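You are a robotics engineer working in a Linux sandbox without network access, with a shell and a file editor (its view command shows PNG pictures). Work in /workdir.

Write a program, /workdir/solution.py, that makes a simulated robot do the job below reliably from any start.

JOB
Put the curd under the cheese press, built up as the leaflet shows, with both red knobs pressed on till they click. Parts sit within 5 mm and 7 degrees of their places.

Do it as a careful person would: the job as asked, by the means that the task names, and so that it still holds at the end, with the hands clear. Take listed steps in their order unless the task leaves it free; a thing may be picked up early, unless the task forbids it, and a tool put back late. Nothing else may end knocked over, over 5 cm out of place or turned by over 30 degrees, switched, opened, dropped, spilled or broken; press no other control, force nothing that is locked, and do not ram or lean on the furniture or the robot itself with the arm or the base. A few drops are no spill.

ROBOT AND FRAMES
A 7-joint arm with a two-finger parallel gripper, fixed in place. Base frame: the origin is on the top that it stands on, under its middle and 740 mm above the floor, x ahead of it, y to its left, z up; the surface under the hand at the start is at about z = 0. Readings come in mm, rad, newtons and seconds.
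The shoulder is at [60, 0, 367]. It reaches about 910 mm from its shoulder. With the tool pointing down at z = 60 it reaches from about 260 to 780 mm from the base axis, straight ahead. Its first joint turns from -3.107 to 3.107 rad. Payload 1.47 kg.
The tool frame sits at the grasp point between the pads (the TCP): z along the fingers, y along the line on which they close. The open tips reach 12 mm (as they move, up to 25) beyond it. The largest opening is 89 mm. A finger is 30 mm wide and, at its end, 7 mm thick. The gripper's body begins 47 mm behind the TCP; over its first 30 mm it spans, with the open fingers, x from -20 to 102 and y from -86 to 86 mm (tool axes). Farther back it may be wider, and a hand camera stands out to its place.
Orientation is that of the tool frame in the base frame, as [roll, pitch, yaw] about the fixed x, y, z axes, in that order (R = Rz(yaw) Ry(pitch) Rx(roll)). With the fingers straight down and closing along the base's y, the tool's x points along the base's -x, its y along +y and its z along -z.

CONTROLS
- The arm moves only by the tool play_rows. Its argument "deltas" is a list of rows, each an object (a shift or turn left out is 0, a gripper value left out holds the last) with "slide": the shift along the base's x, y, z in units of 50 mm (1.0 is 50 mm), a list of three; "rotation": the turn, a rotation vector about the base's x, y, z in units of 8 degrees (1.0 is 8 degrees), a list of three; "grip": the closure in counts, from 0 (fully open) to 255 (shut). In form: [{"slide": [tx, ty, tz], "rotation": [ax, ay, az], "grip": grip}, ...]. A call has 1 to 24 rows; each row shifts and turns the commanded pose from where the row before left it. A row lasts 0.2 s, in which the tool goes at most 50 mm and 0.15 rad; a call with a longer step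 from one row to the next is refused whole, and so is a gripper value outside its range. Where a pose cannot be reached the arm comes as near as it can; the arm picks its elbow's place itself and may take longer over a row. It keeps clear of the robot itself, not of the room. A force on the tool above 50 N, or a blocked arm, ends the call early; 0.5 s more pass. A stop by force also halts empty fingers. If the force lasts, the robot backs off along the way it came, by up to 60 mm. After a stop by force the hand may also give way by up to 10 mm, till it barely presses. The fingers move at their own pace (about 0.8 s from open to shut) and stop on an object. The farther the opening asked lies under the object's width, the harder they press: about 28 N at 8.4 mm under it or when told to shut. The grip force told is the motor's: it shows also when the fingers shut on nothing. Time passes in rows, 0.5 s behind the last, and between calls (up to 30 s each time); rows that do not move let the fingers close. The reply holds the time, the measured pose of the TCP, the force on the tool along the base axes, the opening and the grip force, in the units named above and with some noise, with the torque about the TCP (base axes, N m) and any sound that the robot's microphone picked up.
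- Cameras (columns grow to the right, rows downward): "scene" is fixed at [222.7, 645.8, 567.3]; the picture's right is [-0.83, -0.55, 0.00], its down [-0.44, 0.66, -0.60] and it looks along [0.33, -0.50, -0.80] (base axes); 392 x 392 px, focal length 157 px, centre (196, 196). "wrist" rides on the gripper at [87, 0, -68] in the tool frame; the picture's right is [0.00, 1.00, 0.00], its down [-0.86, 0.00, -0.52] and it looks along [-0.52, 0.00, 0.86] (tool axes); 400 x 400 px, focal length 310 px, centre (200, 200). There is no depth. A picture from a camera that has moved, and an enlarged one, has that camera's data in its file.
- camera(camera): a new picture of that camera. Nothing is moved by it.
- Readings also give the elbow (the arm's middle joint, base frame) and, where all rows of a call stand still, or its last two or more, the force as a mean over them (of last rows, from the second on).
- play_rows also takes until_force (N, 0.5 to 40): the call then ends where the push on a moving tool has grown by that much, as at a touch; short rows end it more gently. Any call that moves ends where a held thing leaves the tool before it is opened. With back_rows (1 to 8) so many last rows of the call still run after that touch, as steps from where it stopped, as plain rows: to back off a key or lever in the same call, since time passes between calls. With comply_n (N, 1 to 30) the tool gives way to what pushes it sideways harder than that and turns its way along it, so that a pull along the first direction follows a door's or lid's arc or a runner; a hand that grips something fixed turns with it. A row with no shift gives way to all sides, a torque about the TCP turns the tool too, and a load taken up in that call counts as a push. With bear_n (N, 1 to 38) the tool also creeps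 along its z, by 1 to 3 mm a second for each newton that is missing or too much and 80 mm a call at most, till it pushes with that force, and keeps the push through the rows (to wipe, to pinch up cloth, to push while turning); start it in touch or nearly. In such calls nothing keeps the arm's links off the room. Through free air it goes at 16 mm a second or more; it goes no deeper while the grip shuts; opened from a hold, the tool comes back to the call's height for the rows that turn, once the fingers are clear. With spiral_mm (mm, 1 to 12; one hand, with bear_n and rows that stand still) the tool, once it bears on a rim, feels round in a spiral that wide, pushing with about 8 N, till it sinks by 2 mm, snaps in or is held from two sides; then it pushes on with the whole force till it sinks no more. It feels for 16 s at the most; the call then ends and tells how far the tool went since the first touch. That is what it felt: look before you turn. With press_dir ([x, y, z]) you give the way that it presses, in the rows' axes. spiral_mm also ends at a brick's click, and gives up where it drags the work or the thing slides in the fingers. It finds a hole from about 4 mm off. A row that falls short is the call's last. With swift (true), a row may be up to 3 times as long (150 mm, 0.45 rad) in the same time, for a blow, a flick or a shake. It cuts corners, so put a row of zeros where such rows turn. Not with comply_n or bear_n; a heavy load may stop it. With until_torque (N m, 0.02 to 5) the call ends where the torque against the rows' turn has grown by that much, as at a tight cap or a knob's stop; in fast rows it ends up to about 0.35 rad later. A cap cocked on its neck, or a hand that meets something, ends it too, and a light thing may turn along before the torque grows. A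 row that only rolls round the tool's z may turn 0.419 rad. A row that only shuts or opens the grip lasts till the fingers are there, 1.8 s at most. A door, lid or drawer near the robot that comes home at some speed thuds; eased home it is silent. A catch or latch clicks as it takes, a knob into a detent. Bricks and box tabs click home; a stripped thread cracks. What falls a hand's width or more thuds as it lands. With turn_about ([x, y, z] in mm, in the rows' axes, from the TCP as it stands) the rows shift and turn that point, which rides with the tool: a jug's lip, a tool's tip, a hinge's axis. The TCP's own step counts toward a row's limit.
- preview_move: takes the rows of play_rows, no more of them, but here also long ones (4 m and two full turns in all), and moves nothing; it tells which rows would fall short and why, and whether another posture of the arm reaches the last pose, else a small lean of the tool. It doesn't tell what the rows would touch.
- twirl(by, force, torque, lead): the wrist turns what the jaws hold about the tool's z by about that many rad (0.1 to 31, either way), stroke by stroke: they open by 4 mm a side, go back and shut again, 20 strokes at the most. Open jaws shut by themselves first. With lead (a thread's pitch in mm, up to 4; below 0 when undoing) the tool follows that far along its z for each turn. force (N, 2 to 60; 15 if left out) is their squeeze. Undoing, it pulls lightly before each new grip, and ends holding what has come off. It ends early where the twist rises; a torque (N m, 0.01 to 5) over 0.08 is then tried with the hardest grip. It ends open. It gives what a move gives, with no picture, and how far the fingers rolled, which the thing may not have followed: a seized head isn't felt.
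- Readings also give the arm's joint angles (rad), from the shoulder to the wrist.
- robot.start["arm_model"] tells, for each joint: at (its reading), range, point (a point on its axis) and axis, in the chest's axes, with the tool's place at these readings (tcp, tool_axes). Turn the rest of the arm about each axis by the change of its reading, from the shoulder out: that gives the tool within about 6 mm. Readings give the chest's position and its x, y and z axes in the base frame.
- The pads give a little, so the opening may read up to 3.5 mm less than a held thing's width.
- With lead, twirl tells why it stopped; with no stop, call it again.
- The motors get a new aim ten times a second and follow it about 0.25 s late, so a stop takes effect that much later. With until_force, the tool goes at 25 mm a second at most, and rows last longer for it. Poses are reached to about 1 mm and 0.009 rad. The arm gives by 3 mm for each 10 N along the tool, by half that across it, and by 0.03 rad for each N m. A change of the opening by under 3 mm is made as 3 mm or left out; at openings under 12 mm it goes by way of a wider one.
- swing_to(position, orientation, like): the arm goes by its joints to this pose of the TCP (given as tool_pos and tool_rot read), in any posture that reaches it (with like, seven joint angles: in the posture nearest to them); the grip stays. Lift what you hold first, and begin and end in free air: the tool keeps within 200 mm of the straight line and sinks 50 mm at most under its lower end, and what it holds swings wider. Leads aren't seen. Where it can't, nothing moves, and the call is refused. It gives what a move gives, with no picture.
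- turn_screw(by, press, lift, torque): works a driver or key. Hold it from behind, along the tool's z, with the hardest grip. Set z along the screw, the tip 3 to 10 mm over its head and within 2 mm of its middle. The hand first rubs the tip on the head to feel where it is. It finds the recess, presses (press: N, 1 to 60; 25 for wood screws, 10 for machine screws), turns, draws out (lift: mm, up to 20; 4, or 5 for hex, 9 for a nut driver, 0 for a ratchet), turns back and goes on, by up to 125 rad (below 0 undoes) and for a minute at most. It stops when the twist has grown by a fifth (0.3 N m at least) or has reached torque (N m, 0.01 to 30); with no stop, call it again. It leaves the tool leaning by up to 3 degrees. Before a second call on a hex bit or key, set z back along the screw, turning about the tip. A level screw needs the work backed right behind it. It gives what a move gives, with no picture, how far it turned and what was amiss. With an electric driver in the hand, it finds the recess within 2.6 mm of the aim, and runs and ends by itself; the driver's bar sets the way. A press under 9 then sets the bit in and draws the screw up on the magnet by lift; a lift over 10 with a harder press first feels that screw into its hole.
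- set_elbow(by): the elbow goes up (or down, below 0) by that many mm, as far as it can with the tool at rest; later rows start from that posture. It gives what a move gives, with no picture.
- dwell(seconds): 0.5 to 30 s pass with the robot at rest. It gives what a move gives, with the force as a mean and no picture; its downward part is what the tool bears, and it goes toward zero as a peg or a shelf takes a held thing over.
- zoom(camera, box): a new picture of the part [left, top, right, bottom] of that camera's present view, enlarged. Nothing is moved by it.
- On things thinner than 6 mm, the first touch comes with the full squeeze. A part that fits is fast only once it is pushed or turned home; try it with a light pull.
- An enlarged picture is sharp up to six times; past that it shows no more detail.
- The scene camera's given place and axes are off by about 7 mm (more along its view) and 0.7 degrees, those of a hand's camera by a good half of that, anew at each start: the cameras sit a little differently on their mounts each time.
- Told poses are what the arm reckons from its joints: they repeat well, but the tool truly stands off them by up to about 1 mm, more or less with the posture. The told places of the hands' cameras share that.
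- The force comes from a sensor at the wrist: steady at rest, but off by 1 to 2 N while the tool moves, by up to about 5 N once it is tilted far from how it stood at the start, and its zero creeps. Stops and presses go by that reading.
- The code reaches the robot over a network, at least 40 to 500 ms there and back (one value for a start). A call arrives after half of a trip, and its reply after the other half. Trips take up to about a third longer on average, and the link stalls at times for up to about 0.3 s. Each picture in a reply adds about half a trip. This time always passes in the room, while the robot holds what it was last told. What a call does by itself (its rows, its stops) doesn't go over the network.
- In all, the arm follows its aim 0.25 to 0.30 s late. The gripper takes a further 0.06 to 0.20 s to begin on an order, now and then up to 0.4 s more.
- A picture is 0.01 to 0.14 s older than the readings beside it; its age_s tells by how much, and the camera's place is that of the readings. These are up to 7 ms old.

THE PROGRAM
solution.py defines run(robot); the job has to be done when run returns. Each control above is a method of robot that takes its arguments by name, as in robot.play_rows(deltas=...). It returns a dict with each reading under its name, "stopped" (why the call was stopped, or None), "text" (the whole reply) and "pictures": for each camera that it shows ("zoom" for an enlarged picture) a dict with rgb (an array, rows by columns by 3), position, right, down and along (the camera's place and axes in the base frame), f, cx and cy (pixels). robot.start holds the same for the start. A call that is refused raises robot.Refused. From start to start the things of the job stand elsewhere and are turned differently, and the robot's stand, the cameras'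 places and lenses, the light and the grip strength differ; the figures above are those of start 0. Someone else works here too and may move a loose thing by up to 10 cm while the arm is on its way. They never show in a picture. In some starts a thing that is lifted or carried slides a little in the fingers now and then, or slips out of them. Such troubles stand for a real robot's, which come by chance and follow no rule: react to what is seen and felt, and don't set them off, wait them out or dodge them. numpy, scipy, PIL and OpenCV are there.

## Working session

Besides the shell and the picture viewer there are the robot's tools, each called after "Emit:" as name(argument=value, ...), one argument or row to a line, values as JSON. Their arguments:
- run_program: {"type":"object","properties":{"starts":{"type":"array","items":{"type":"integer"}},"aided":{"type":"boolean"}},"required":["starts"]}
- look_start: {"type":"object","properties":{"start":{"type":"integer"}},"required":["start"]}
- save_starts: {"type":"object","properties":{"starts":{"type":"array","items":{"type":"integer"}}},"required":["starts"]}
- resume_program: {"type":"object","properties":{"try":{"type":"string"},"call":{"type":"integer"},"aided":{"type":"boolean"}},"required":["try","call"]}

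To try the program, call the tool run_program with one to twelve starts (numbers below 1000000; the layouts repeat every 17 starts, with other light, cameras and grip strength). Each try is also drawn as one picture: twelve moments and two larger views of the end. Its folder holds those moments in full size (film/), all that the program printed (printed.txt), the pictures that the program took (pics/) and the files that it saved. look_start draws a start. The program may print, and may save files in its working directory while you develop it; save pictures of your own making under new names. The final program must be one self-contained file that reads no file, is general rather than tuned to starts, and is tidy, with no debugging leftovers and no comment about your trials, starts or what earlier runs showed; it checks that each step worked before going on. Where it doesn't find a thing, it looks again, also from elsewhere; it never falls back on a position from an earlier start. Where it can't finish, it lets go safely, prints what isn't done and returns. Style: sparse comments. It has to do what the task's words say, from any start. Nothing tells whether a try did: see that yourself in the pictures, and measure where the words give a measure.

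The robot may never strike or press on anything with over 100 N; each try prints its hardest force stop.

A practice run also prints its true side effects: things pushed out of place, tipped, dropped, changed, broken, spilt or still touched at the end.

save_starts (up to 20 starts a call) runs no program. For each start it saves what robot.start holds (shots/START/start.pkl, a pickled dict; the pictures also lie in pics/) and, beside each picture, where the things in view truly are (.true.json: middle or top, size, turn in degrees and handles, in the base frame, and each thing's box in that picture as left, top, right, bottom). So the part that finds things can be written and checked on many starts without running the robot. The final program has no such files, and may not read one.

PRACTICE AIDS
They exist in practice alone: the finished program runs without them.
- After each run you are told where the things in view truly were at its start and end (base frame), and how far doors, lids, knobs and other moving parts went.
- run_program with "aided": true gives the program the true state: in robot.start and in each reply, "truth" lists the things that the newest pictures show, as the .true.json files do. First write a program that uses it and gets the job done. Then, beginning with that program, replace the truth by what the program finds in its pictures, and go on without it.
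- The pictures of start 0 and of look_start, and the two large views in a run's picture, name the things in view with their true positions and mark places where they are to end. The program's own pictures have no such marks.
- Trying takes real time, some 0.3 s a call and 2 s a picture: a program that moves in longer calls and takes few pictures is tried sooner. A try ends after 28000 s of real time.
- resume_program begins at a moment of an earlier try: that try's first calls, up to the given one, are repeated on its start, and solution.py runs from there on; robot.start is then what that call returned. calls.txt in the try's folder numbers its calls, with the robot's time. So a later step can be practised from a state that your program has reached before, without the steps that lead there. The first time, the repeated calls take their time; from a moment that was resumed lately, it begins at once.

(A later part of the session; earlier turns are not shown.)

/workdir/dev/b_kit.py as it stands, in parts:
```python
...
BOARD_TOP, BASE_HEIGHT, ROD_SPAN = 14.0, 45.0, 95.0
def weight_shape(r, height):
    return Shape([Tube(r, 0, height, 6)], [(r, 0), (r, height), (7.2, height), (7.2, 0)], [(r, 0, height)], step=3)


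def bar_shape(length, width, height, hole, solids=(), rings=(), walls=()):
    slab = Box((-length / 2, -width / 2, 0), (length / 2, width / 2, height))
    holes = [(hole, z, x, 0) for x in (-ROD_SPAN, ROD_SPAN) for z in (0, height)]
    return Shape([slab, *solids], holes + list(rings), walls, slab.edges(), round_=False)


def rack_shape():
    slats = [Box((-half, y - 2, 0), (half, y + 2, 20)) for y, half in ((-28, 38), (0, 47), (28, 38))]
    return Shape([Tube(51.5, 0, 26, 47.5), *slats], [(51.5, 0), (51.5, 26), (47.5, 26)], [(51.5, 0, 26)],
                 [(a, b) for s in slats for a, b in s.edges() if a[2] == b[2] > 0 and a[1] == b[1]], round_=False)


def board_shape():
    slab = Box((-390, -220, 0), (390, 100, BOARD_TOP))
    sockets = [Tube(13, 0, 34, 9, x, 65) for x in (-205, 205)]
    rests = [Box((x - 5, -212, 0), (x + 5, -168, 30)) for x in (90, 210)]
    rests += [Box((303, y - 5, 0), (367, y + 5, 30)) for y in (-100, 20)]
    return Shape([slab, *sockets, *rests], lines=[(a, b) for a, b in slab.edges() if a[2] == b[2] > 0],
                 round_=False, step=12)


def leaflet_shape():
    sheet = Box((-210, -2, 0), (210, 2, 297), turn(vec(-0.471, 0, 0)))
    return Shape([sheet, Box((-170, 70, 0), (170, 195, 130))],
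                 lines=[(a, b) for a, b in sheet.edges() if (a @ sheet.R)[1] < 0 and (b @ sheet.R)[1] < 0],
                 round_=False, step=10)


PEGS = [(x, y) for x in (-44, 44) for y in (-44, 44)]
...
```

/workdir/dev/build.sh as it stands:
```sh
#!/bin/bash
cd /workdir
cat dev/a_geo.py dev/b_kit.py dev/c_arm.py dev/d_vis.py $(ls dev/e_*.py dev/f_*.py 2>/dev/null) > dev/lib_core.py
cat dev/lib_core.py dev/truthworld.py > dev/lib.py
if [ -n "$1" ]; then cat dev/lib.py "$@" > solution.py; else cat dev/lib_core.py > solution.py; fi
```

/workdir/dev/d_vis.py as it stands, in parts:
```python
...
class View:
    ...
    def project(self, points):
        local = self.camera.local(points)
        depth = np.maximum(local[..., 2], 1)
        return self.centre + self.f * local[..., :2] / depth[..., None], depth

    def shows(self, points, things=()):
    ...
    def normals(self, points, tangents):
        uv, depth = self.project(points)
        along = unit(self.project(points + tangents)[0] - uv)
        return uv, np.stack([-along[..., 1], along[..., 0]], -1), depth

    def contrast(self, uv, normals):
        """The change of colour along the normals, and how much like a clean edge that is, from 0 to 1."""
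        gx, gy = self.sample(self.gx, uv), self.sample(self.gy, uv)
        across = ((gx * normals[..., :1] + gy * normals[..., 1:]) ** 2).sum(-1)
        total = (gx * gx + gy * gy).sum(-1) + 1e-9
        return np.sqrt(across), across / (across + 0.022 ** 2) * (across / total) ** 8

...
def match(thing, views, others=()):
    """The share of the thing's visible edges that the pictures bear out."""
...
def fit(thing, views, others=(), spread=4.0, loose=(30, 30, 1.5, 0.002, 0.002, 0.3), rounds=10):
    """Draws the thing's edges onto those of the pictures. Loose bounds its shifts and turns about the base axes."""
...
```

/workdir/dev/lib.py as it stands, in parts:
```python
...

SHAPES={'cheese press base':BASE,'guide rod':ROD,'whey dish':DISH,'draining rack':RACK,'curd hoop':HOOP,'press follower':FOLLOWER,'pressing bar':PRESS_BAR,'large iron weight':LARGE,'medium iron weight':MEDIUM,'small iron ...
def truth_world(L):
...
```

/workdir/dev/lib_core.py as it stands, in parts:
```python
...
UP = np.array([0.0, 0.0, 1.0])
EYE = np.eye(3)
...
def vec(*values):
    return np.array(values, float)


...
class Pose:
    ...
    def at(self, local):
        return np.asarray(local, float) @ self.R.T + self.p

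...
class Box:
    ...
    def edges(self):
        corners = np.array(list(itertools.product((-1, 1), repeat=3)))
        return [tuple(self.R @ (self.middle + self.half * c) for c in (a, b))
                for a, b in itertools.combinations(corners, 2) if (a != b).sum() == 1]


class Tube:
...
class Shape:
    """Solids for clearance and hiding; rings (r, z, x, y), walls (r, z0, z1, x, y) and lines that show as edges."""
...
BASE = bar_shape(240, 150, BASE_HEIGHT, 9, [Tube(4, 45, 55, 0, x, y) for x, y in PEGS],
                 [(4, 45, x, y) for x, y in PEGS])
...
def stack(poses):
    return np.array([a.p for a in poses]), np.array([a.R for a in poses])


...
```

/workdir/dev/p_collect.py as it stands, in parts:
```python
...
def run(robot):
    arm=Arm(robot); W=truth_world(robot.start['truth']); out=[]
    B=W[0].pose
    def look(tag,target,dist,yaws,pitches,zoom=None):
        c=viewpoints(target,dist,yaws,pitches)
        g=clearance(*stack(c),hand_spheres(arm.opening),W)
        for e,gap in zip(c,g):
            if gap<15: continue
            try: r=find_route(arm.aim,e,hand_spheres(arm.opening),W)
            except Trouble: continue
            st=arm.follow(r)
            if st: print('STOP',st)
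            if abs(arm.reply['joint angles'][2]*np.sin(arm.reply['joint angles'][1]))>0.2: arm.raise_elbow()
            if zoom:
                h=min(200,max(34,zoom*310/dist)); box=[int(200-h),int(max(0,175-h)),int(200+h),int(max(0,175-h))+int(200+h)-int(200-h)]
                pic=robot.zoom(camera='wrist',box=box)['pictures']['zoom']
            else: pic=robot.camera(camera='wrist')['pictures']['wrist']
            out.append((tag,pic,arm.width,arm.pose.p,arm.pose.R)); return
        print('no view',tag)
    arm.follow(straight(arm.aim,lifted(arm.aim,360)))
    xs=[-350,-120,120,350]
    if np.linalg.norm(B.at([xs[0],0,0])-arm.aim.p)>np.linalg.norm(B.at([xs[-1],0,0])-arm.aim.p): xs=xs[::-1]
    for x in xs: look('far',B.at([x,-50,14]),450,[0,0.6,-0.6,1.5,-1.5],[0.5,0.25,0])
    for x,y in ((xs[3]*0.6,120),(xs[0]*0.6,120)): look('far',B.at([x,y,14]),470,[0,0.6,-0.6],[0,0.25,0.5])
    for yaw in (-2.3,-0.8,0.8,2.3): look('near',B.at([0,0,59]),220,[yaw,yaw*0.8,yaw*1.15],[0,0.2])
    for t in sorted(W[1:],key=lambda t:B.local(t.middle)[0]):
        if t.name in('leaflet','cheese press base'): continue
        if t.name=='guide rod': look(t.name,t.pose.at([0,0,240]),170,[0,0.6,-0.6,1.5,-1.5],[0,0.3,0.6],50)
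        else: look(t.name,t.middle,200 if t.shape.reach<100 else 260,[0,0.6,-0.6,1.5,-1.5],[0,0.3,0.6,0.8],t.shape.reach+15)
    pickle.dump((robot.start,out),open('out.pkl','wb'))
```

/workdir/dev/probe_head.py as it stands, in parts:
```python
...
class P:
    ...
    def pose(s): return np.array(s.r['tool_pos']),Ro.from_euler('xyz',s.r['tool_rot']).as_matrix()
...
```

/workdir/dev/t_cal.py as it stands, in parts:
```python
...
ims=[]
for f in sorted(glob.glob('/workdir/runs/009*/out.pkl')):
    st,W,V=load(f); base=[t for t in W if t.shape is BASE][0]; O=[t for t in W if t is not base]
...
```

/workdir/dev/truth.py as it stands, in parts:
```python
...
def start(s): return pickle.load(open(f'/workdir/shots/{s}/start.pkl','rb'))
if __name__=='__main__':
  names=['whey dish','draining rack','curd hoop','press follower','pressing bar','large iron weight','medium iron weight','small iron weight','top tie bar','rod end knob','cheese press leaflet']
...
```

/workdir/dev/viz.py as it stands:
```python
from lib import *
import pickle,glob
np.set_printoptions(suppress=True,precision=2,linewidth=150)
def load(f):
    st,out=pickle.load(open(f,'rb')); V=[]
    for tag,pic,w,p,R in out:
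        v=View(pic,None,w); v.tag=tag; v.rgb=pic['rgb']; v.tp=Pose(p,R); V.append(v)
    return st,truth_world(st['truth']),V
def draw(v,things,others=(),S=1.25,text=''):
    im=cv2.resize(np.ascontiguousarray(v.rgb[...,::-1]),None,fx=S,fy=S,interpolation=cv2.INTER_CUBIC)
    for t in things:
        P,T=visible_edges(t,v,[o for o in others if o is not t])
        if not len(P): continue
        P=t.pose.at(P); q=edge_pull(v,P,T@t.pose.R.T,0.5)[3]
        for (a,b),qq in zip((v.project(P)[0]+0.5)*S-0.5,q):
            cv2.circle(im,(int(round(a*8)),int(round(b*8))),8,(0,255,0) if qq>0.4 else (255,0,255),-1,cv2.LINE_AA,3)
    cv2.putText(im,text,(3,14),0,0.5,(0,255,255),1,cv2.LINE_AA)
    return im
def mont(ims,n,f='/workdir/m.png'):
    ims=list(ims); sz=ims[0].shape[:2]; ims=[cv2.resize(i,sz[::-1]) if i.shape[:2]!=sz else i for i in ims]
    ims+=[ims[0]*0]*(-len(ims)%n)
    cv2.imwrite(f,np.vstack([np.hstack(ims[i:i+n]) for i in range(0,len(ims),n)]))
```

```bash
cd /workdir; cat > dev/t_dims.py <<'EOF'
from viz import *
import sys
def loadcal(f):
    st,W,V=load(f); p,R=pickle.load(open(f.replace('out','mount'),'rb'))
    for v in V: v.camera=v.told@Pose(p,R)
    return st,W,V
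if __name__=='__main__':
    names=sys.argv[1].split(','); ims=[]
    for f in sorted(glob.glob('/workdir/runs/009*/out.pkl')):
        st,W,V=loadcal(f)
        for v in V:
            if any(n in v.tag for n in names):
                c=[t for t in W if t.name==v.tag]
                t=min(c,key=lambda t:np.linalg.norm(v.project(t.middle)[0]-200))
                O=[o for o in W if o is not t]
                g=fit(t,[v],O,2,loose=(5,5,0.5,0.002,0.002,0.1) if t.pose.tilt<0.01 else (5,5,5,.2,.2,.2))
                print(f[-18:],v.tag,g.pose.p-t.pose.p,round(match(g,[v],O),2))
                ims.append(draw(v,[g],[],S=1.3,text=v.tag))
    mont(ims,3)
EOF
cd dev; ./build.sh; python t_dims.py dish,rack,hoop
```

```text
009_start0/out.pkl draining rack [-0.19  0.21  0.7 ] 0.6
009_start0/out.pkl whey dish [-0.04 -0.06  0.36] 0.75
009_start0/out.pkl curd hoop [ 0.36  0.02 -0.32] 0.73
09_start15/out.pkl draining rack [ 0.18  0.34 -0.49] 0.5
09_start15/out.pkl whey dish [-0.05 -0.66 -0.2 ] 0.73
09_start15/out.pkl curd hoop [ 0.34 -0.06 -0.83] 0.73
009_start6/out.pkl whey dish [ 1.05  0.41 -0.77] 0.64
009_start6/out.pkl draining rack [ 0.57  0.76 -0.14] 0.53
009_start6/out.pkl curd hoop [ 0.22 -0.26 -0.93] 0.75
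```

View /workdir/m.png

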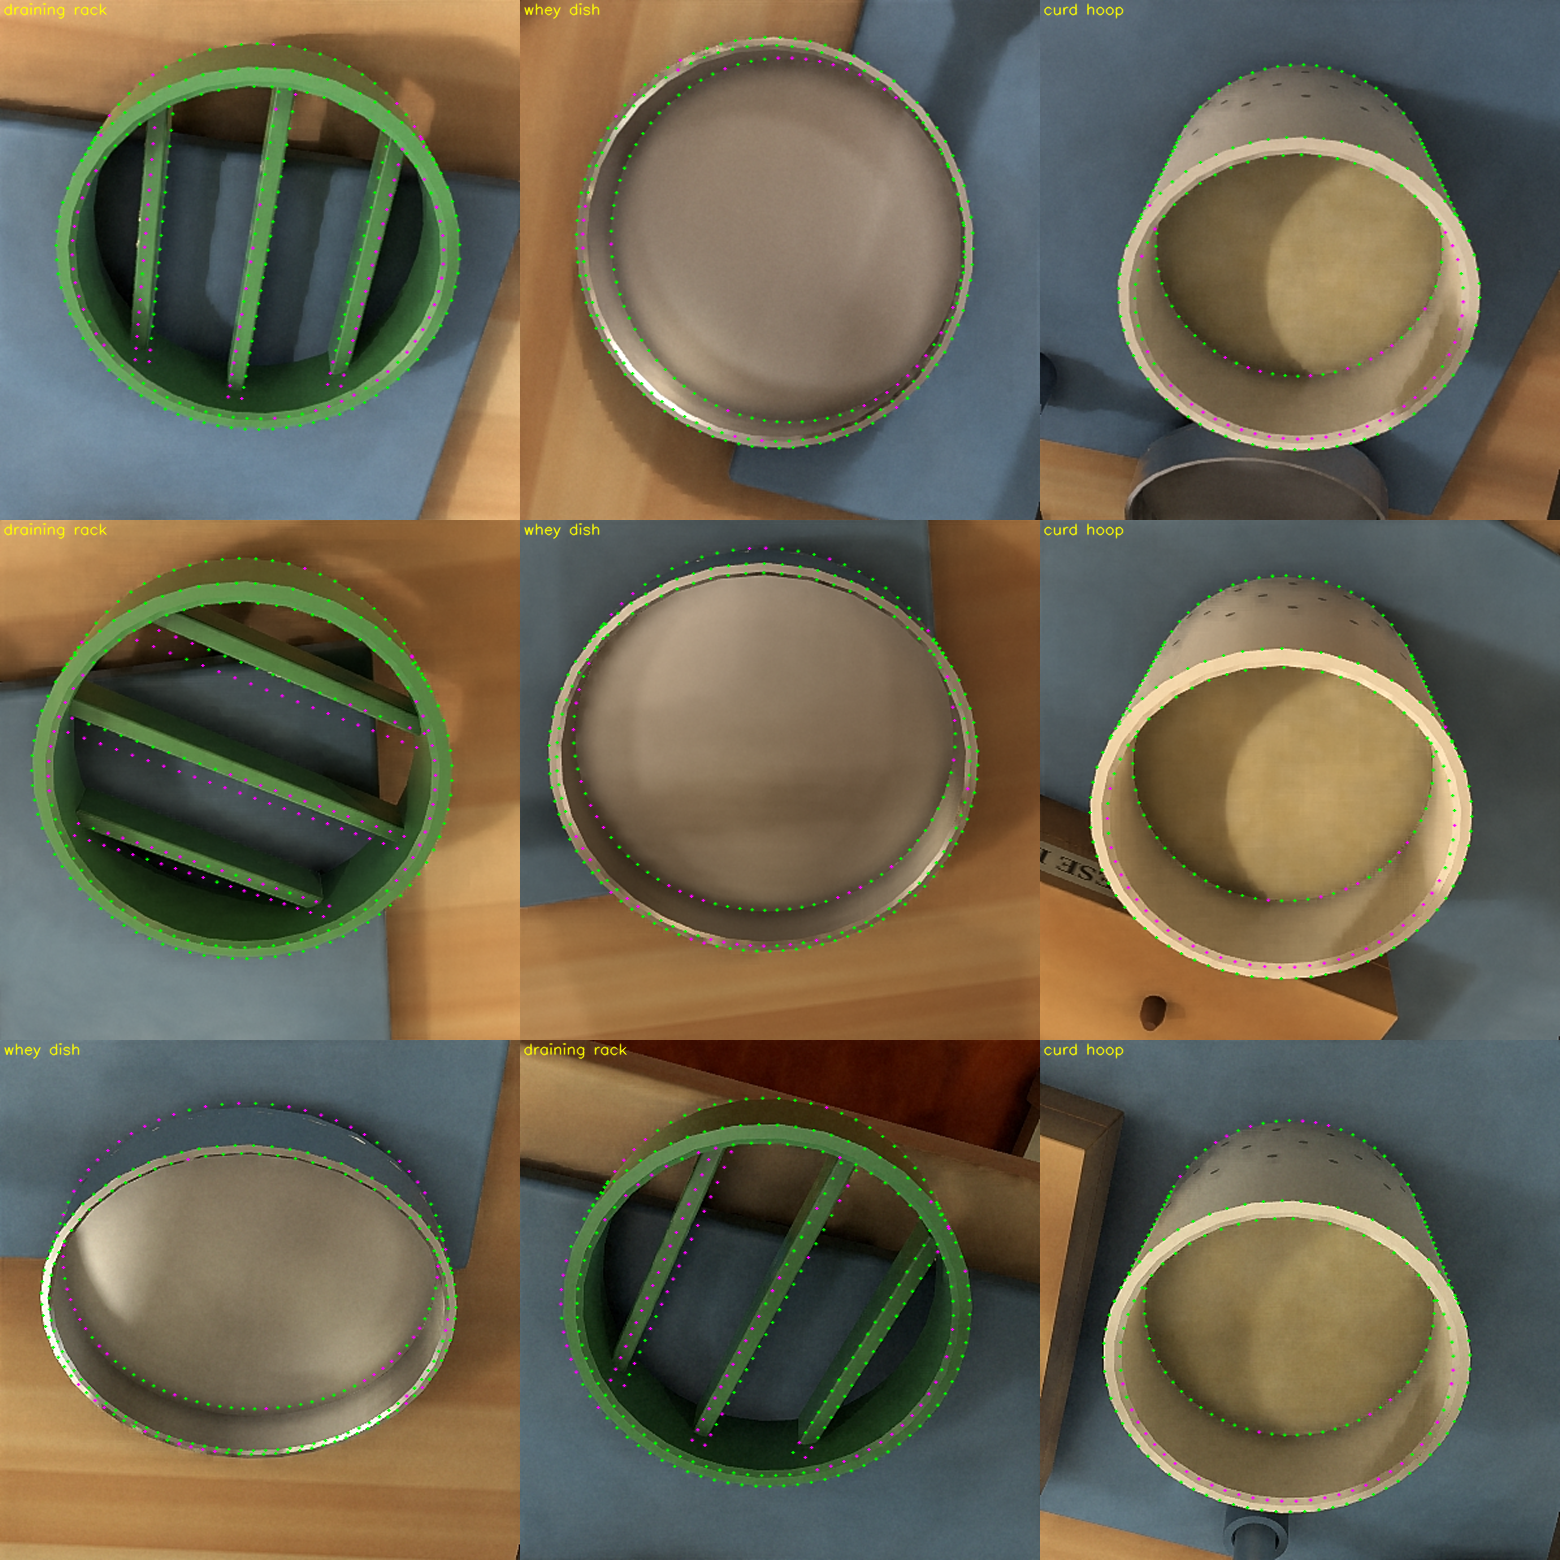

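```bash
cd /workdir/dev; cat > t_prof.py <<'EOF'
from t_dims import *
from scipy.ndimage import maximum_filter
def inst(name):
    for f in sorted(glob.glob('/workdir/runs/0*/mount.pkl')):
        st,W,V=loadcal(f.replace('mount','out'))
        for v in V:
            if v.tag==name:
                c=[t for t in W if t.name==v.tag]
                t=min(c,key=lambda t:np.linalg.norm(v.project(t.middle)[0]-200))
                if t.pose.tilt>0.01: continue
                g=fit(t,[v],[o for o in W if o is not t],2,loose=(5,5,0.1,0.002,0.002,0.1))
                yield g,v
if __name__=='__main__':
  for name in sys.argv[1].split(','):
    L=list(inst(name)); sh=L[0][0].shape
    rs=np.arange(2,sh.width+3,0.25); zs=np.arange(-3,sh.height+4,0.5); a=np.linspace(0,2*np.pi,60,endpoint=False)
    if name=='guide rod': zs=zs[zs>210]
    S=np.zeros((len(rs),len(zs)))
    for g,v in L:
        P=np.stack(np.broadcast_arrays(rs[:,None,None]*np.cos(a),rs[:,None,None]*np.sin(a),zs[None,:,None]),-1)
        T=np.broadcast_to(np.c_[-np.sin(a),np.cos(a),0*a],P.shape)
        uv,n,_=v.normals(g.pose.at(P),T@g.pose.R.T)
        s,q=v.contrast(uv,n); s1=v.contrast(uv+n,n)[0]; s2=v.contrast(uv-n,n)[0]
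        S+=(q*(s>s1)*(s>s2)).mean(-1)/len(L)
    S=cv2.GaussianBlur(S,(0,0),0.7)
    pk=np.argwhere((S==maximum_filter(S,5))&(S>0.12)); pk=sorted(pk,key=lambda p:-S[tuple(p)])[:12]
    print(name,len(L),[(float(rs[i]),float(zs[j]),round(float(S[i,j]),2)) for i,j in pk])
EOF
python t_prof.py 'whey dish,draining rack,curd hoop,press follower,large iron weight,medium iron weight,small iron weight,rod end knob,guide rod'; python t_dims.py follower,knob,pressing,tie
```

```text
whey dish 1 [(56.0, 19.5, 0.47), (53.0, 19.0, 0.44), (54.0, 20.0, 0.37), (53.0, 3.5, 0.29), (53.75, 22.5, 0.26), (51.0, 3.0, 0.26), (55.25, 15.5, 0.24), (55.75, 17.5, 0.24), (55.25, -3.0, 0.22), (55.75, -0.5, 0.22), (56.75, 14.0, 0.21), (56.0, 3.0, 0.2)]
draining rack 3 [(47.0, 24.0, 0.31), (51.5, 25.5, 0.27), (48.5, 26.0, 0.24), (47.5, 27.0, 0.23), (50.25, 19.5, 0.18), (48.25, 29.5, 0.18), (51.0, 22.0, 0.17), (46.25, 1.0, 0.16), (52.0, 3.0, 0.15), (47.25, -0.5, 0.15), (54.25, 14.5, 0.15), (51.5, 0.0, 0.15)]
curd hoop 3 [(40.75, 73.5, 0.4), (45.0, 74.5, 0.4), (42.25, 75.0, 0.31), (41.5, 76.0, 0.24), (45.0, 2.0, 0.22), (41.0, 44.5, 0.22), (41.75, 72.0, 0.21), (44.25, 72.5, 0.21), (43.5, 70.0, 0.21), (44.75, 0.0, 0.2), (42.25, 78.0, 0.2), (45.0, 68.0, 0.15)]
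press follower 3 [(17.0, 58.5, 0.32), (18.0, 57.5, 0.32), (39.75, 12.0, 0.31), (18.0, 13.5, 0.19), (41.5, 8.0, 0.14), (39.75, 1.0, 0.14)]
large iron weight 3 [(7.25, 22.0, 0.44), (5.75, 20.5, 0.37), (29.0, 22.0, 0.36), (5.75, 1.5, 0.16), (6.5, 16.5, 0.15), (5.25, 5.0, 0.15), (5.0, 6.5, 0.14), (6.75, 18.0, 0.14), (4.25, 10.5, 0.13), (29.0, 0.5, 0.12)]
medium iron weight 3 [(7.25, 18.0, 0.38), (5.75, 16.5, 0.37), (24.0, 18.0, 0.35), (24.0, 0.0, 0.16), (5.75, 1.5, 0.12)]
small iron weight 2 [(7.25, 16.0, 0.41), (19.0, 16.0, 0.37), (5.75, 14.5, 0.32), (19.0, 0.0, 0.16)]
rod end knob 3 [(13.0, 16.0, 0.38), (9.0, 20.0, 0.32), (13.0, 0.0, 0.2)]
guide rod 6 [(5.0, 255.0, 0.3), (8.0, 230.0, 0.3), (3.5, 256.5, 0.25), (6.5, 231.5, 0.24), (5.0, 231.5, 0.21), (6.0, 234.0, 0.13)]
009_start0/out.pkl press follower [-0.77  0.15 -0.39] 0.57
009_start0/out.pkl rod end knob [-0.42  0.3   0.04] 0.85
009_start0/out.pkl top tie bar [0.48 0.13 0.22] 0.72
009_start0/out.pkl rod end knob [ 0.46 -0.19  0.  ] 0.87
009_start0/out.pkl pressing bar [-0.03  0.31 -0.3 ] 0.66
09_start15/out.pkl press follower [-0.13  0.11 -0.73] 0.48
09_start15/out.pkl top tie bar [ 0.18  0.53 -0.9 ] 0.8
09_start15/out.pkl pressing bar [ 0.74  0.2  -0.98] 0.7
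09_start15/out.pkl rod end knob [-0.14 -1.13 -1.42] 0.67
09_start15/out.pkl rod end knob [-0.07  0.73 -1.1 ] 0.77
009_start6/out.pkl press follower [-0.24  0.02 -0.65] 0.49
009_start6/out.pkl top tie bar [-0.35  0.04 -0.27] 0.67
009_start6/out.pkl rod end knob [-0.54  0.2  -0.06] 0.81
009_start6/out.pkl pressing bar [ 0.    0.79 -1.08] 0.71
```

View /workdir/m.png

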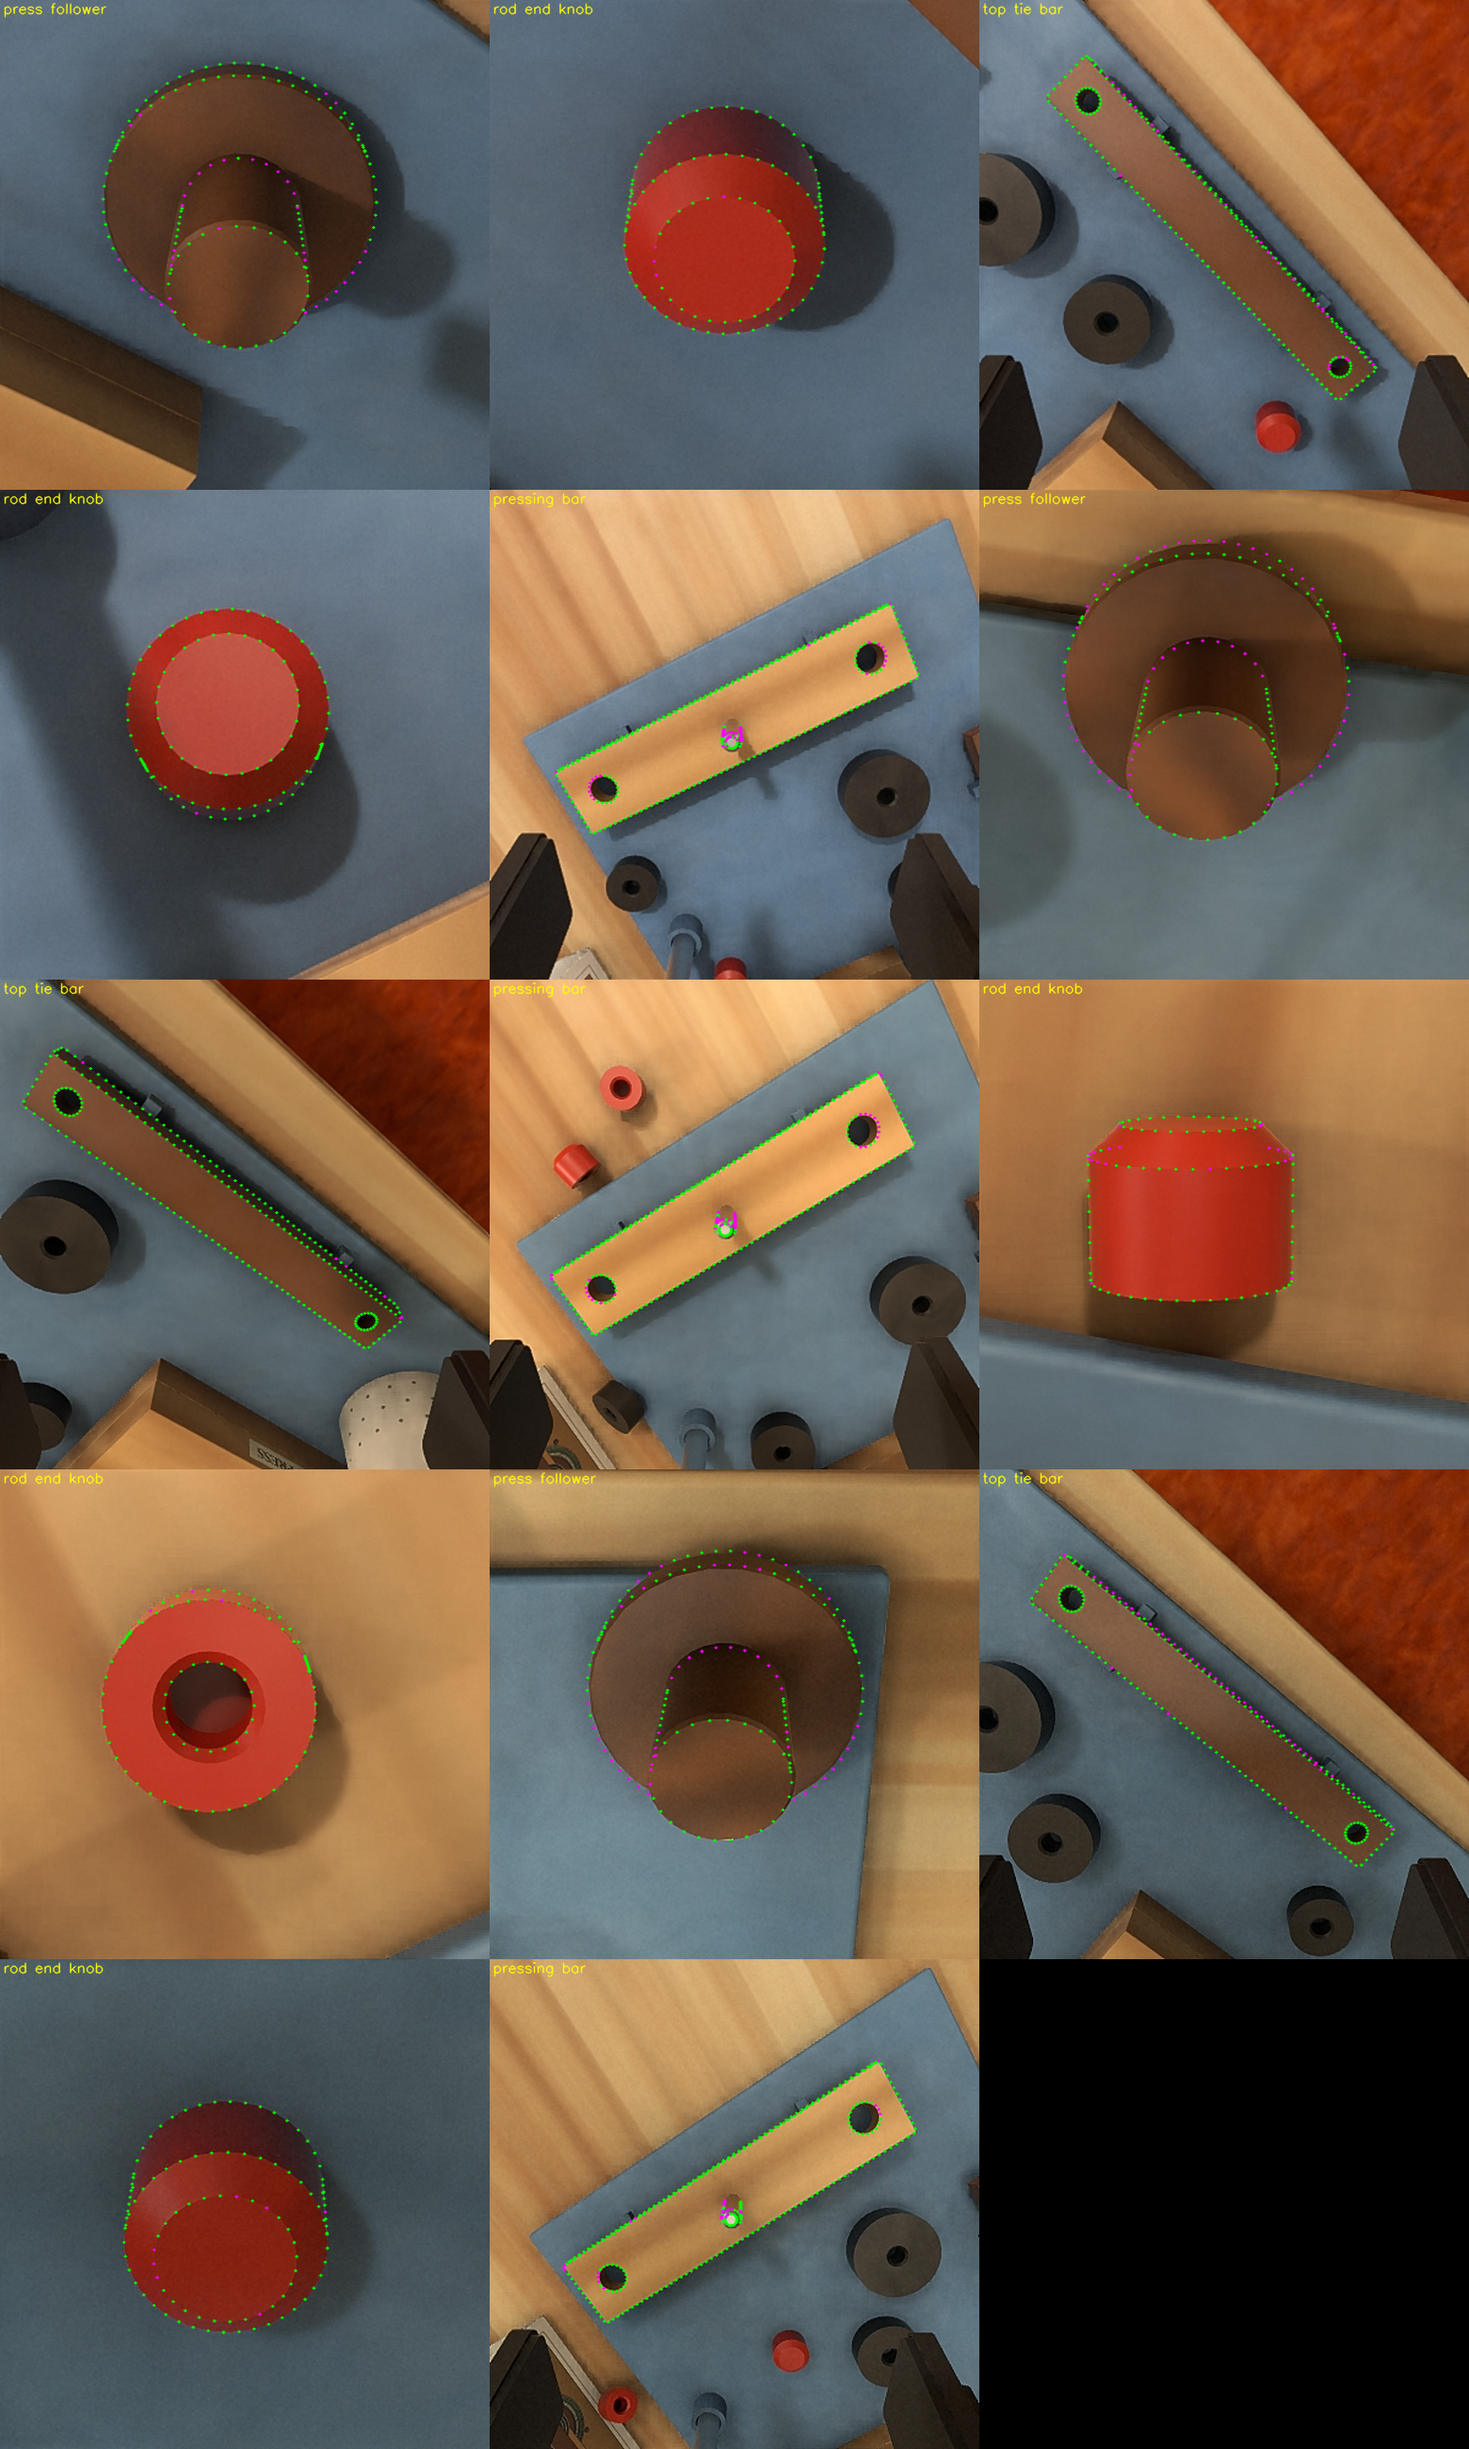

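```bash
cd /workdir/dev; cat > t_prof2.py <<'EOF'
from t_prof import *
def sc(L,P,T):
    S=0
    for g,v in L:
        W=g.pose.at(P); uv,n,_=v.normals(W,np.broadcast_to(T,P.shape)@g.pose.R.T)
        s,q=v.contrast(uv,n); s1=v.contrast(uv+n,n)[0]; s2=v.contrast(uv-n,n)[0]
        S=S+(q*(s>s1)*(s>s2)*v.shows(W)).mean(-1)/len(L)
    return S
def peaks(S,axes,k=6):
    from scipy.ndimage import gaussian_filter
    S=gaussian_filter(S,0.7)
    pk=sorted(np.argwhere((S==maximum_filter(S,5))),key=lambda p:-S[tuple(p)])[:k]
    return [tuple(round(float(a[i]),2) for a,i in zip(axes,p))+(round(float(S[tuple(p)]),2),) for p in pk]
a=np.linspace(0,2*np.pi,40,endpoint=False); C=np.c_[np.cos(a),np.sin(a),0*a]; T=np.c_[-np.sin(a),np.cos(a),0*a]
def ringscan(L,centres,rs,zs):
    return sum(sc(L,rs[:,None,None,None]*C+zs[None,:,None,None]*UP+vec(*c,0),T) for c in centres)/len(centres)
L=list(inst('draining rack')); ys=np.arange(-34,34,0.25); zs=np.arange(0,26,0.5); xs=np.linspace(-30,30,30)
P=np.stack(np.broadcast_arrays(xs,ys[:,None,None],zs[None,:,None]),-1)
print('slats',peaks(sc(L,P,EYE[0]),(ys,zs),12))
for n in ('pressing bar','top tie bar'):
    L=list(inst(n)); rs=np.arange(3,12,0.2); zs=np.arange(-2,24,0.5)
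    print(n,peaks(ringscan(L,[(-95,0),(95,0)],rs,zs),(rs,zs)))
    ys=np.arange(8,30,0.2); xs=np.linspace(-100,100,50)
    print('  side',peaks(sum(sc(L,np.stack(np.broadcast_arrays(xs,s*ys[:,None,None],zs[None,:,None]),-1),EYE[0]) for s in (-1,1))/2,(ys,zs)))
L=list(inst('pressing bar')); rs=np.arange(2,8,0.2); zs=np.arange(10,82,0.5); print('peg',peaks(ringscan(L,[(0,0)],rs,zs),(rs,zs)))
L=[]
for f in sorted(glob.glob('/workdir/runs/009*/out.pkl')):
    st,W,V=loadcal(f); base=[t for t in W if t.shape is BASE][0]; N=[v for v in V if v.tag=='near']
    b=fit(base,N,[],2); L+=[(b,v) for v in N]
rs=np.arange(3,12,0.2); zs=np.arange(35,60,0.5)
print('base holes',peaks(ringscan(L,[(-95,0),(95,0)],rs,zs),(rs,zs)))
for d in (42,42.5,43,43.5,44,44.5):
    rs=np.arange(1,7,0.2); print(d,peaks(ringscan(L,[(x,y) for x in(-d,d) for y in(-d,d)],rs,zs),(rs,zs),3))
mont([cv2.resize(np.ascontiguousarray(v.rgb[...,::-1]),None,fx=1.5,fy=1.5,interpolation=cv2.INTER_CUBIC) for g,v in L[:2]]+[cv2.resize(np.ascontiguousarray(v.rgb[...,::-1]),None,fx=1.5,fy=1.5) for g,v in list(inst('guide rod'))[:1]],3)
EOF
python t_prof2.py
```

```text
slats [(32.5, 14.0, 0.48), (28.0, 13.5, 0.45), (-26.75, 5.0, 0.41), (-2.25, 15.0, 0.41), (2.75, 13.5, 0.4), (-27.25, 16.0, 0.4), (27.5, 2.0, 0.39), (-27.5, 20.0, 0.38), (-32.0, 16.0, 0.37), (26.0, 19.5, 0.36), (-0.5, 6.5, 0.35), (-3.0, 6.0, 0.35)]
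pressing bar [(8.8, 16.5, 0.75), (7.2, 6.5, 0.24), (8.6, 2.0, 0.21), (8.0, 4.0, 0.21), (6.4, 10.0, 0.21), (3.2, 2.5, 0.1)]
  side [(24.2, 16.5, 0.88), (28.0, -2.0, 0.49), (23.8, 4.0, 0.46), (23.6, -1.5, 0.46), (24.0, 9.5, 0.46), (22.8, 23.5, 0.45)]
top tie bar [(5.6, 14.0, 0.67), (3.6, 6.0, 0.12), (6.2, -0.5, 0.1), (3.0, 23.0, 0.06), (9.4, 23.5, 0.06), (9.6, 1.5, 0.06)]
  side [(13.8, 14.0, 0.69), (15.4, 5.5, 0.38), (16.8, -2.0, 0.38), (29.6, 6.0, 0.31), (17.4, 5.5, 0.29), (29.6, 9.5, 0.29)]
peg [(3.0, 77.5, 0.62), (5.0, 76.0, 0.48), (4.6, 15.5, 0.4), (4.4, 13.0, 0.39), (4.2, 70.5, 0.27), (6.0, 27.0, 0.22)]
base holes [(8.4, 45.0, 0.74), (9.0, 38.0, 0.12), (3.4, 52.0, 0.08), (7.4, 35.0, 0.06), (8.6, 59.5, 0.06), (3.4, 42.5, 0.05)]
42 [(1.8, 45.0, 0.15), (5.0, 49.0, 0.13), (6.0, 50.5, 0.13)]
42.5 [(5.4, 48.5, 0.18), (2.6, 45.5, 0.18), (1.4, 56.0, 0.12)]
43 [(4.8, 47.5, 0.27), (3.4, 45.5, 0.24), (2.0, 55.5, 0.22)]
43.5 [(4.0, 45.5, 0.46), (4.0, 50.5, 0.36), (2.0, 55.0, 0.34)]
44 [(3.6, 44.0, 0.3), (4.6, 49.0, 0.24), (2.0, 54.0, 0.21)]
44.5 [(4.6, 44.5, 0.19), (2.6, 42.0, 0.18), (5.2, 48.5, 0.18)]
```

View /workdir/m.png

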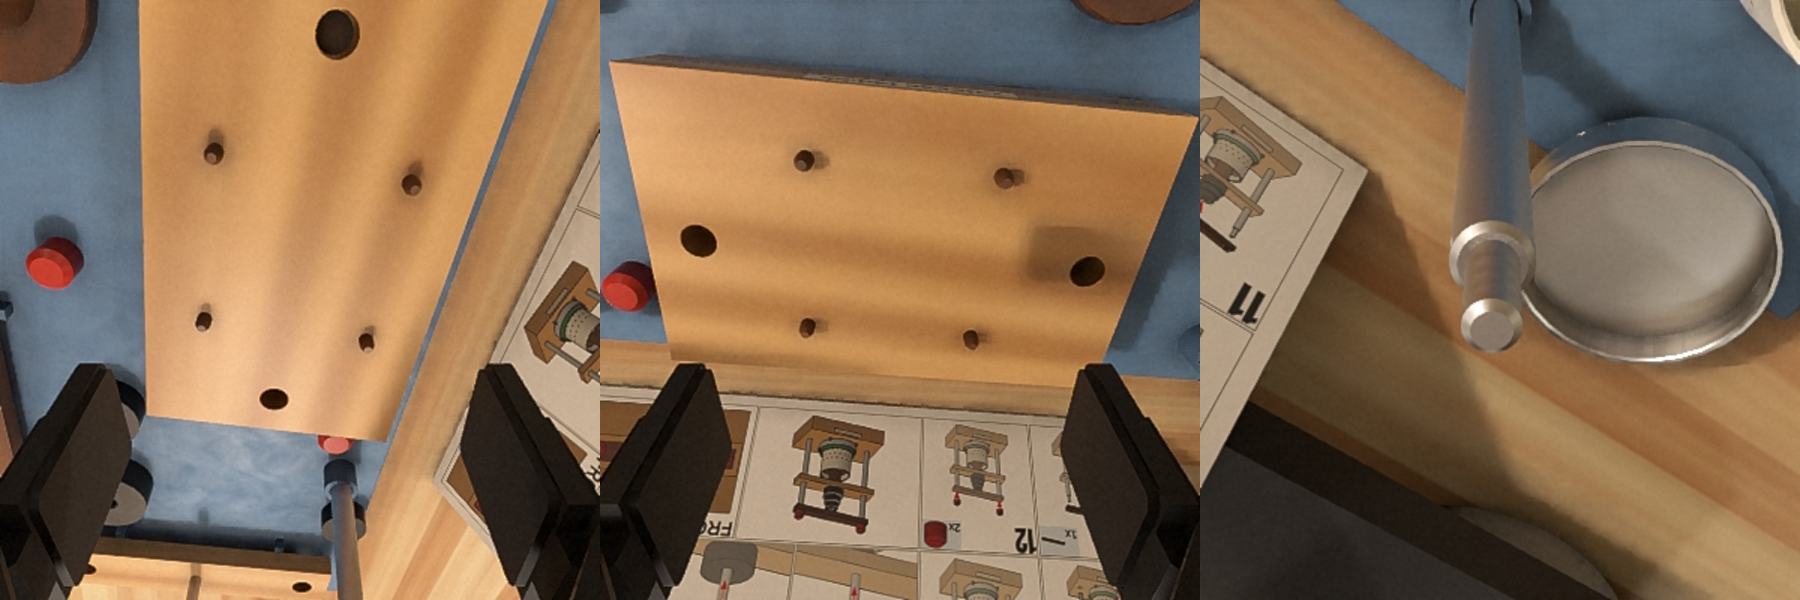

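```bash
cd /workdir/dev; python - <<'EOF'
import re
s=open('b_kit.py').read()
s=s.replace("""    return Shape([Tube(r, 0, height, 6)], [(r, 0), (r, height), (7.2, height), (7.2, 0)], [(r, 0, height)], step=3)""",
"""    rings = [(r, 0), (r, height), (7.25, 0), (5.75, 1.5), (5.75, height - 1.5), (7.25, height)]
    return Shape([Tube(r, 0, height, 5.75), Tube(r, 0, height, 7.25)][1:] + [Tube(7.3, 1.5, height - 1.5, 5.75)],
                 rings, [(r, 0, height)], step=3)""".replace("[Tube(r, 0, height, 5.75), Tube(r, 0, height, 7.25)][1:] + [Tube(7.3, 1.5, height - 1.5, 5.75)]","[Tube(r, 0, height, 7.25), Tube(8, 1.5, height - 1.5, 5.75)]"))
a=s.index('def rack_shape'); b=s.index('def board_shape')
s=s[:a]+'''def rack_shape():
    slats = [Box((-half, y - 2.5, 0), (half, y + 2.5, 14)) for y, half in ((-30, 35), (0, 47), (30, 35))]
    lines = [(a, b) for s in slats for a, b in s.edges() if a[2] == b[2] > 0 and a[1] == b[1]]
    return Shape([Tube(51.5, 0, 24.5, 47), Tube(51.5, 24, 26, 48.5), *slats],
                 [(51.5, 0), (51.5, 26), (48.5, 26), (47, 24.5), (47, 0)], [(51.5, 0, 26)], lines, round_=False)


'''+s[b:]
a=s.index('PEGS =')
s=s[:a]+'''PEGS = [(x, y) for x in (-43.5, 43.5) for y in (-43.5, 43.5)]
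BOARD, LEAFLET, RACK = board_shape(), leaflet_shape(), rack_shape()
BASE = bar_shape(240, 150, BASE_HEIGHT, 8.5, [Tube(4, 45, 55, 0, x, y) for x, y in PEGS],
                 [(r, z, x, y) for x, y in PEGS for r, z in ((4, 45), (2, 55))])
DISH = Shape([Tube(56, 0, 19, 53), Tube(56, 18, 20, 54), Tube(56, 0, 3)],
             [(56, 0), (56, 20), (54, 20), (53, 19), (53, 3)], [(56, 0, 20)])
HOOP = Shape([Tube(45, 0, 73.5, 40.75), Tube(45, 73, 75, 42.25), Tube(45, 0, 45)],
             [(45, 0), (45, 75), (42.25, 75), (40.75, 73.5), (40.75, 45)], [(45, 0, 75)])
FOLLOWER = Shape([Tube(39.5, 0, 12), Tube(18, 12, 58), Tube(17, 57, 59)],
                 [(39.5, 1), (39.5, 12), (18, 12), (18, 58), (17, 59)], [(39.5, 1, 12), (18, 12, 58)])
ROD = Shape([Tube(8, 0, 230), Tube(5, 230, 255.5), Tube(3.5, 255, 257)],
            [(8, 1.5), (8, 230), (6.5, 231.5), (5, 255.5), (3.5, 257)], [(8, 2, 230), (5, 232, 255)], step=3)
PRESS_BAR = bar_shape(236, 48, 16, 8.75, [Tube(5, 16, 74.5), Tube(3, 74, 76)], [(5, 74.5), (3, 76)], [(5, 16, 74)])
TIE_BAR = bar_shape(220, 28, 14, 5.6)
LARGE, MEDIUM, SMALL = weight_shape(29, 22), weight_shape(24, 18), weight_shape(19, 16)
KNOB = Shape([Tube(13, 0, 16), Tube(11, 15, 18), Tube(9, 17, 20)], [(13, 0), (13, 16), (9, 20), (7, 0)],
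             [(13, 0, 16)], step=2)
'''
open('b_kit.py','w').write(s)
s=open('p_collect.py').read()
s=s.replace("out=[]\n    B=W[0].pose","out=[]; TR=list(robot.start['truth']); log=[]\n    B=W[0].pose\n    def merge(L):\n        nonlocal W\n        for t in L:\n            same=[u for u in TR if u['name']==t['name']]\n            if any(np.linalg.norm(np.array(u['centre'])-t['centre'])<3 for u in same): continue\n            if len(same)>=(2 if t['name'] in('guide rod','rod end knob') else 1):\n                u=min(same,key=lambda u:np.linalg.norm(np.array(u['centre'])-t['centre'])); TR.remove(u); print('moved',len(out),u,t)\n            TR.append(t)\n        W=truth_world(TR)")
s=s.replace("pic=robot.zoom(camera='wrist',box=box)['pictures']['zoom']","rep=robot.zoom(camera='wrist',box=box); pic=rep['pictures']['zoom']")
s=s.replace("else: pic=robot.camera(camera='wrist')['pictures']['wrist']","else: rep=robot.camera(camera='wrist'); pic=rep['pictures']['wrist']\n            merge(rep['truth'])")
s=s.replace("    pickle.dump((robot.start,out)","    robot.start['truth'][:]=TR\n    pickle.dump((robot.start,out)")
s=s.replace("if t.name in('leaflet','cheese press base'): continue","if t.name in('leaflet','cheese press base','guide rod','top tie bar') or (t.pose.tilt<0.01 and t.name not in('rod end knob','small iron weight','whey dish')): continue")
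open('p_collect.py','w').write(s)
EOF
cat p_collect.py | sed -n 8,45p; cd ..; dev/build.sh dev/p_collect.py; python -c "import solution"
```

```text
def run(robot):
    arm=Arm(robot); W=truth_world(robot.start['truth']); out=[]; TR=list(robot.start['truth']); log=[]
    B=W[0].pose
    def merge(L):
        nonlocal W
        for t in L:
            same=[u for u in TR if u['name']==t['name']]
            if any(np.linalg.norm(np.array(u['centre'])-t['centre'])<3 for u in same): continue
            if len(same)>=(2 if t['name'] in('guide rod','rod end knob') else 1):
                u=min(same,key=lambda u:np.linalg.norm(np.array(u['centre'])-t['centre'])); TR.remove(u); print('moved',len(out),u,t)
            TR.append(t)
        W=truth_world(TR)
    def look(tag,target,dist,yaws,pitches,zoom=None):
        c=viewpoints(target,dist,yaws,pitches)
        g=clearance(*stack(c),hand_spheres(arm.opening),W)
        for e,gap in zip(c,g):
            if gap<15: continue
            try: r=find_route(arm.aim,e,hand_spheres(arm.opening),W)
            except Trouble: continue
            st=arm.follow(r)
            if st: print('STOP',st)
            if abs(arm.reply['joint angles'][2]*np.sin(arm.reply['joint angles'][1]))>0.2: arm.raise_elbow()
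            if zoom:
                h=min(200,max(34,zoom*310/dist)); box=[int(200-h),int(max(0,175-h)),int(200+h),int(max(0,175-h))+int(200+h)-int(200-h)]
                rep=robot.zoom(camera='wrist',box=box); pic=rep['pictures']['zoom']
            else: rep=robot.camera(camera='wrist'); pic=rep['pictures']['wrist']
            merge(rep['truth'])
            out.append((tag,pic,arm.width,arm.pose.p,arm.pose.R)); return
        print('no view',tag)
    arm.follow(straight(arm.aim,lifted(arm.aim,360)))
    xs=[-350,-120,120,350]
    if np.linalg.norm(B.at([xs[0],0,0])-arm.aim.p)>np.linalg.norm(B.at([xs[-1],0,0])-arm.aim.p): xs=xs[::-1]
    for x in xs: look('far',B.at([x,-50,14]),450,[0,0.6,-0.6,1.5,-1.5],[0.5,0.25,0])
    for x,y in ((xs[3]*0.6,120),(xs[0]*0.6,120)): look('far',B.at([x,y,14]),470,[0,0.6,-0.6],[0,0.25,0.5])
    for yaw in (-2.3,-0.8,0.8,2.3): look('near',B.at([0,0,59]),220,[yaw,yaw*0.8,yaw*1.15],[0,0.2])
    for t in sorted(W[1:],key=lambda t:B.local(t.middle)[0]):
        if t.name in('leaflet','cheese press base','guide rod','top tie bar') or (t.pose.tilt<0.01 and t.name not in('rod end knob','small iron weight','whey dish')): continue
        if t.name=='guide rod': look(t.name,t.pose.at([0,0,240]),170,[0,0.6,-0.6,1.5,-1.5],[0,0.3,0.6],50)
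```

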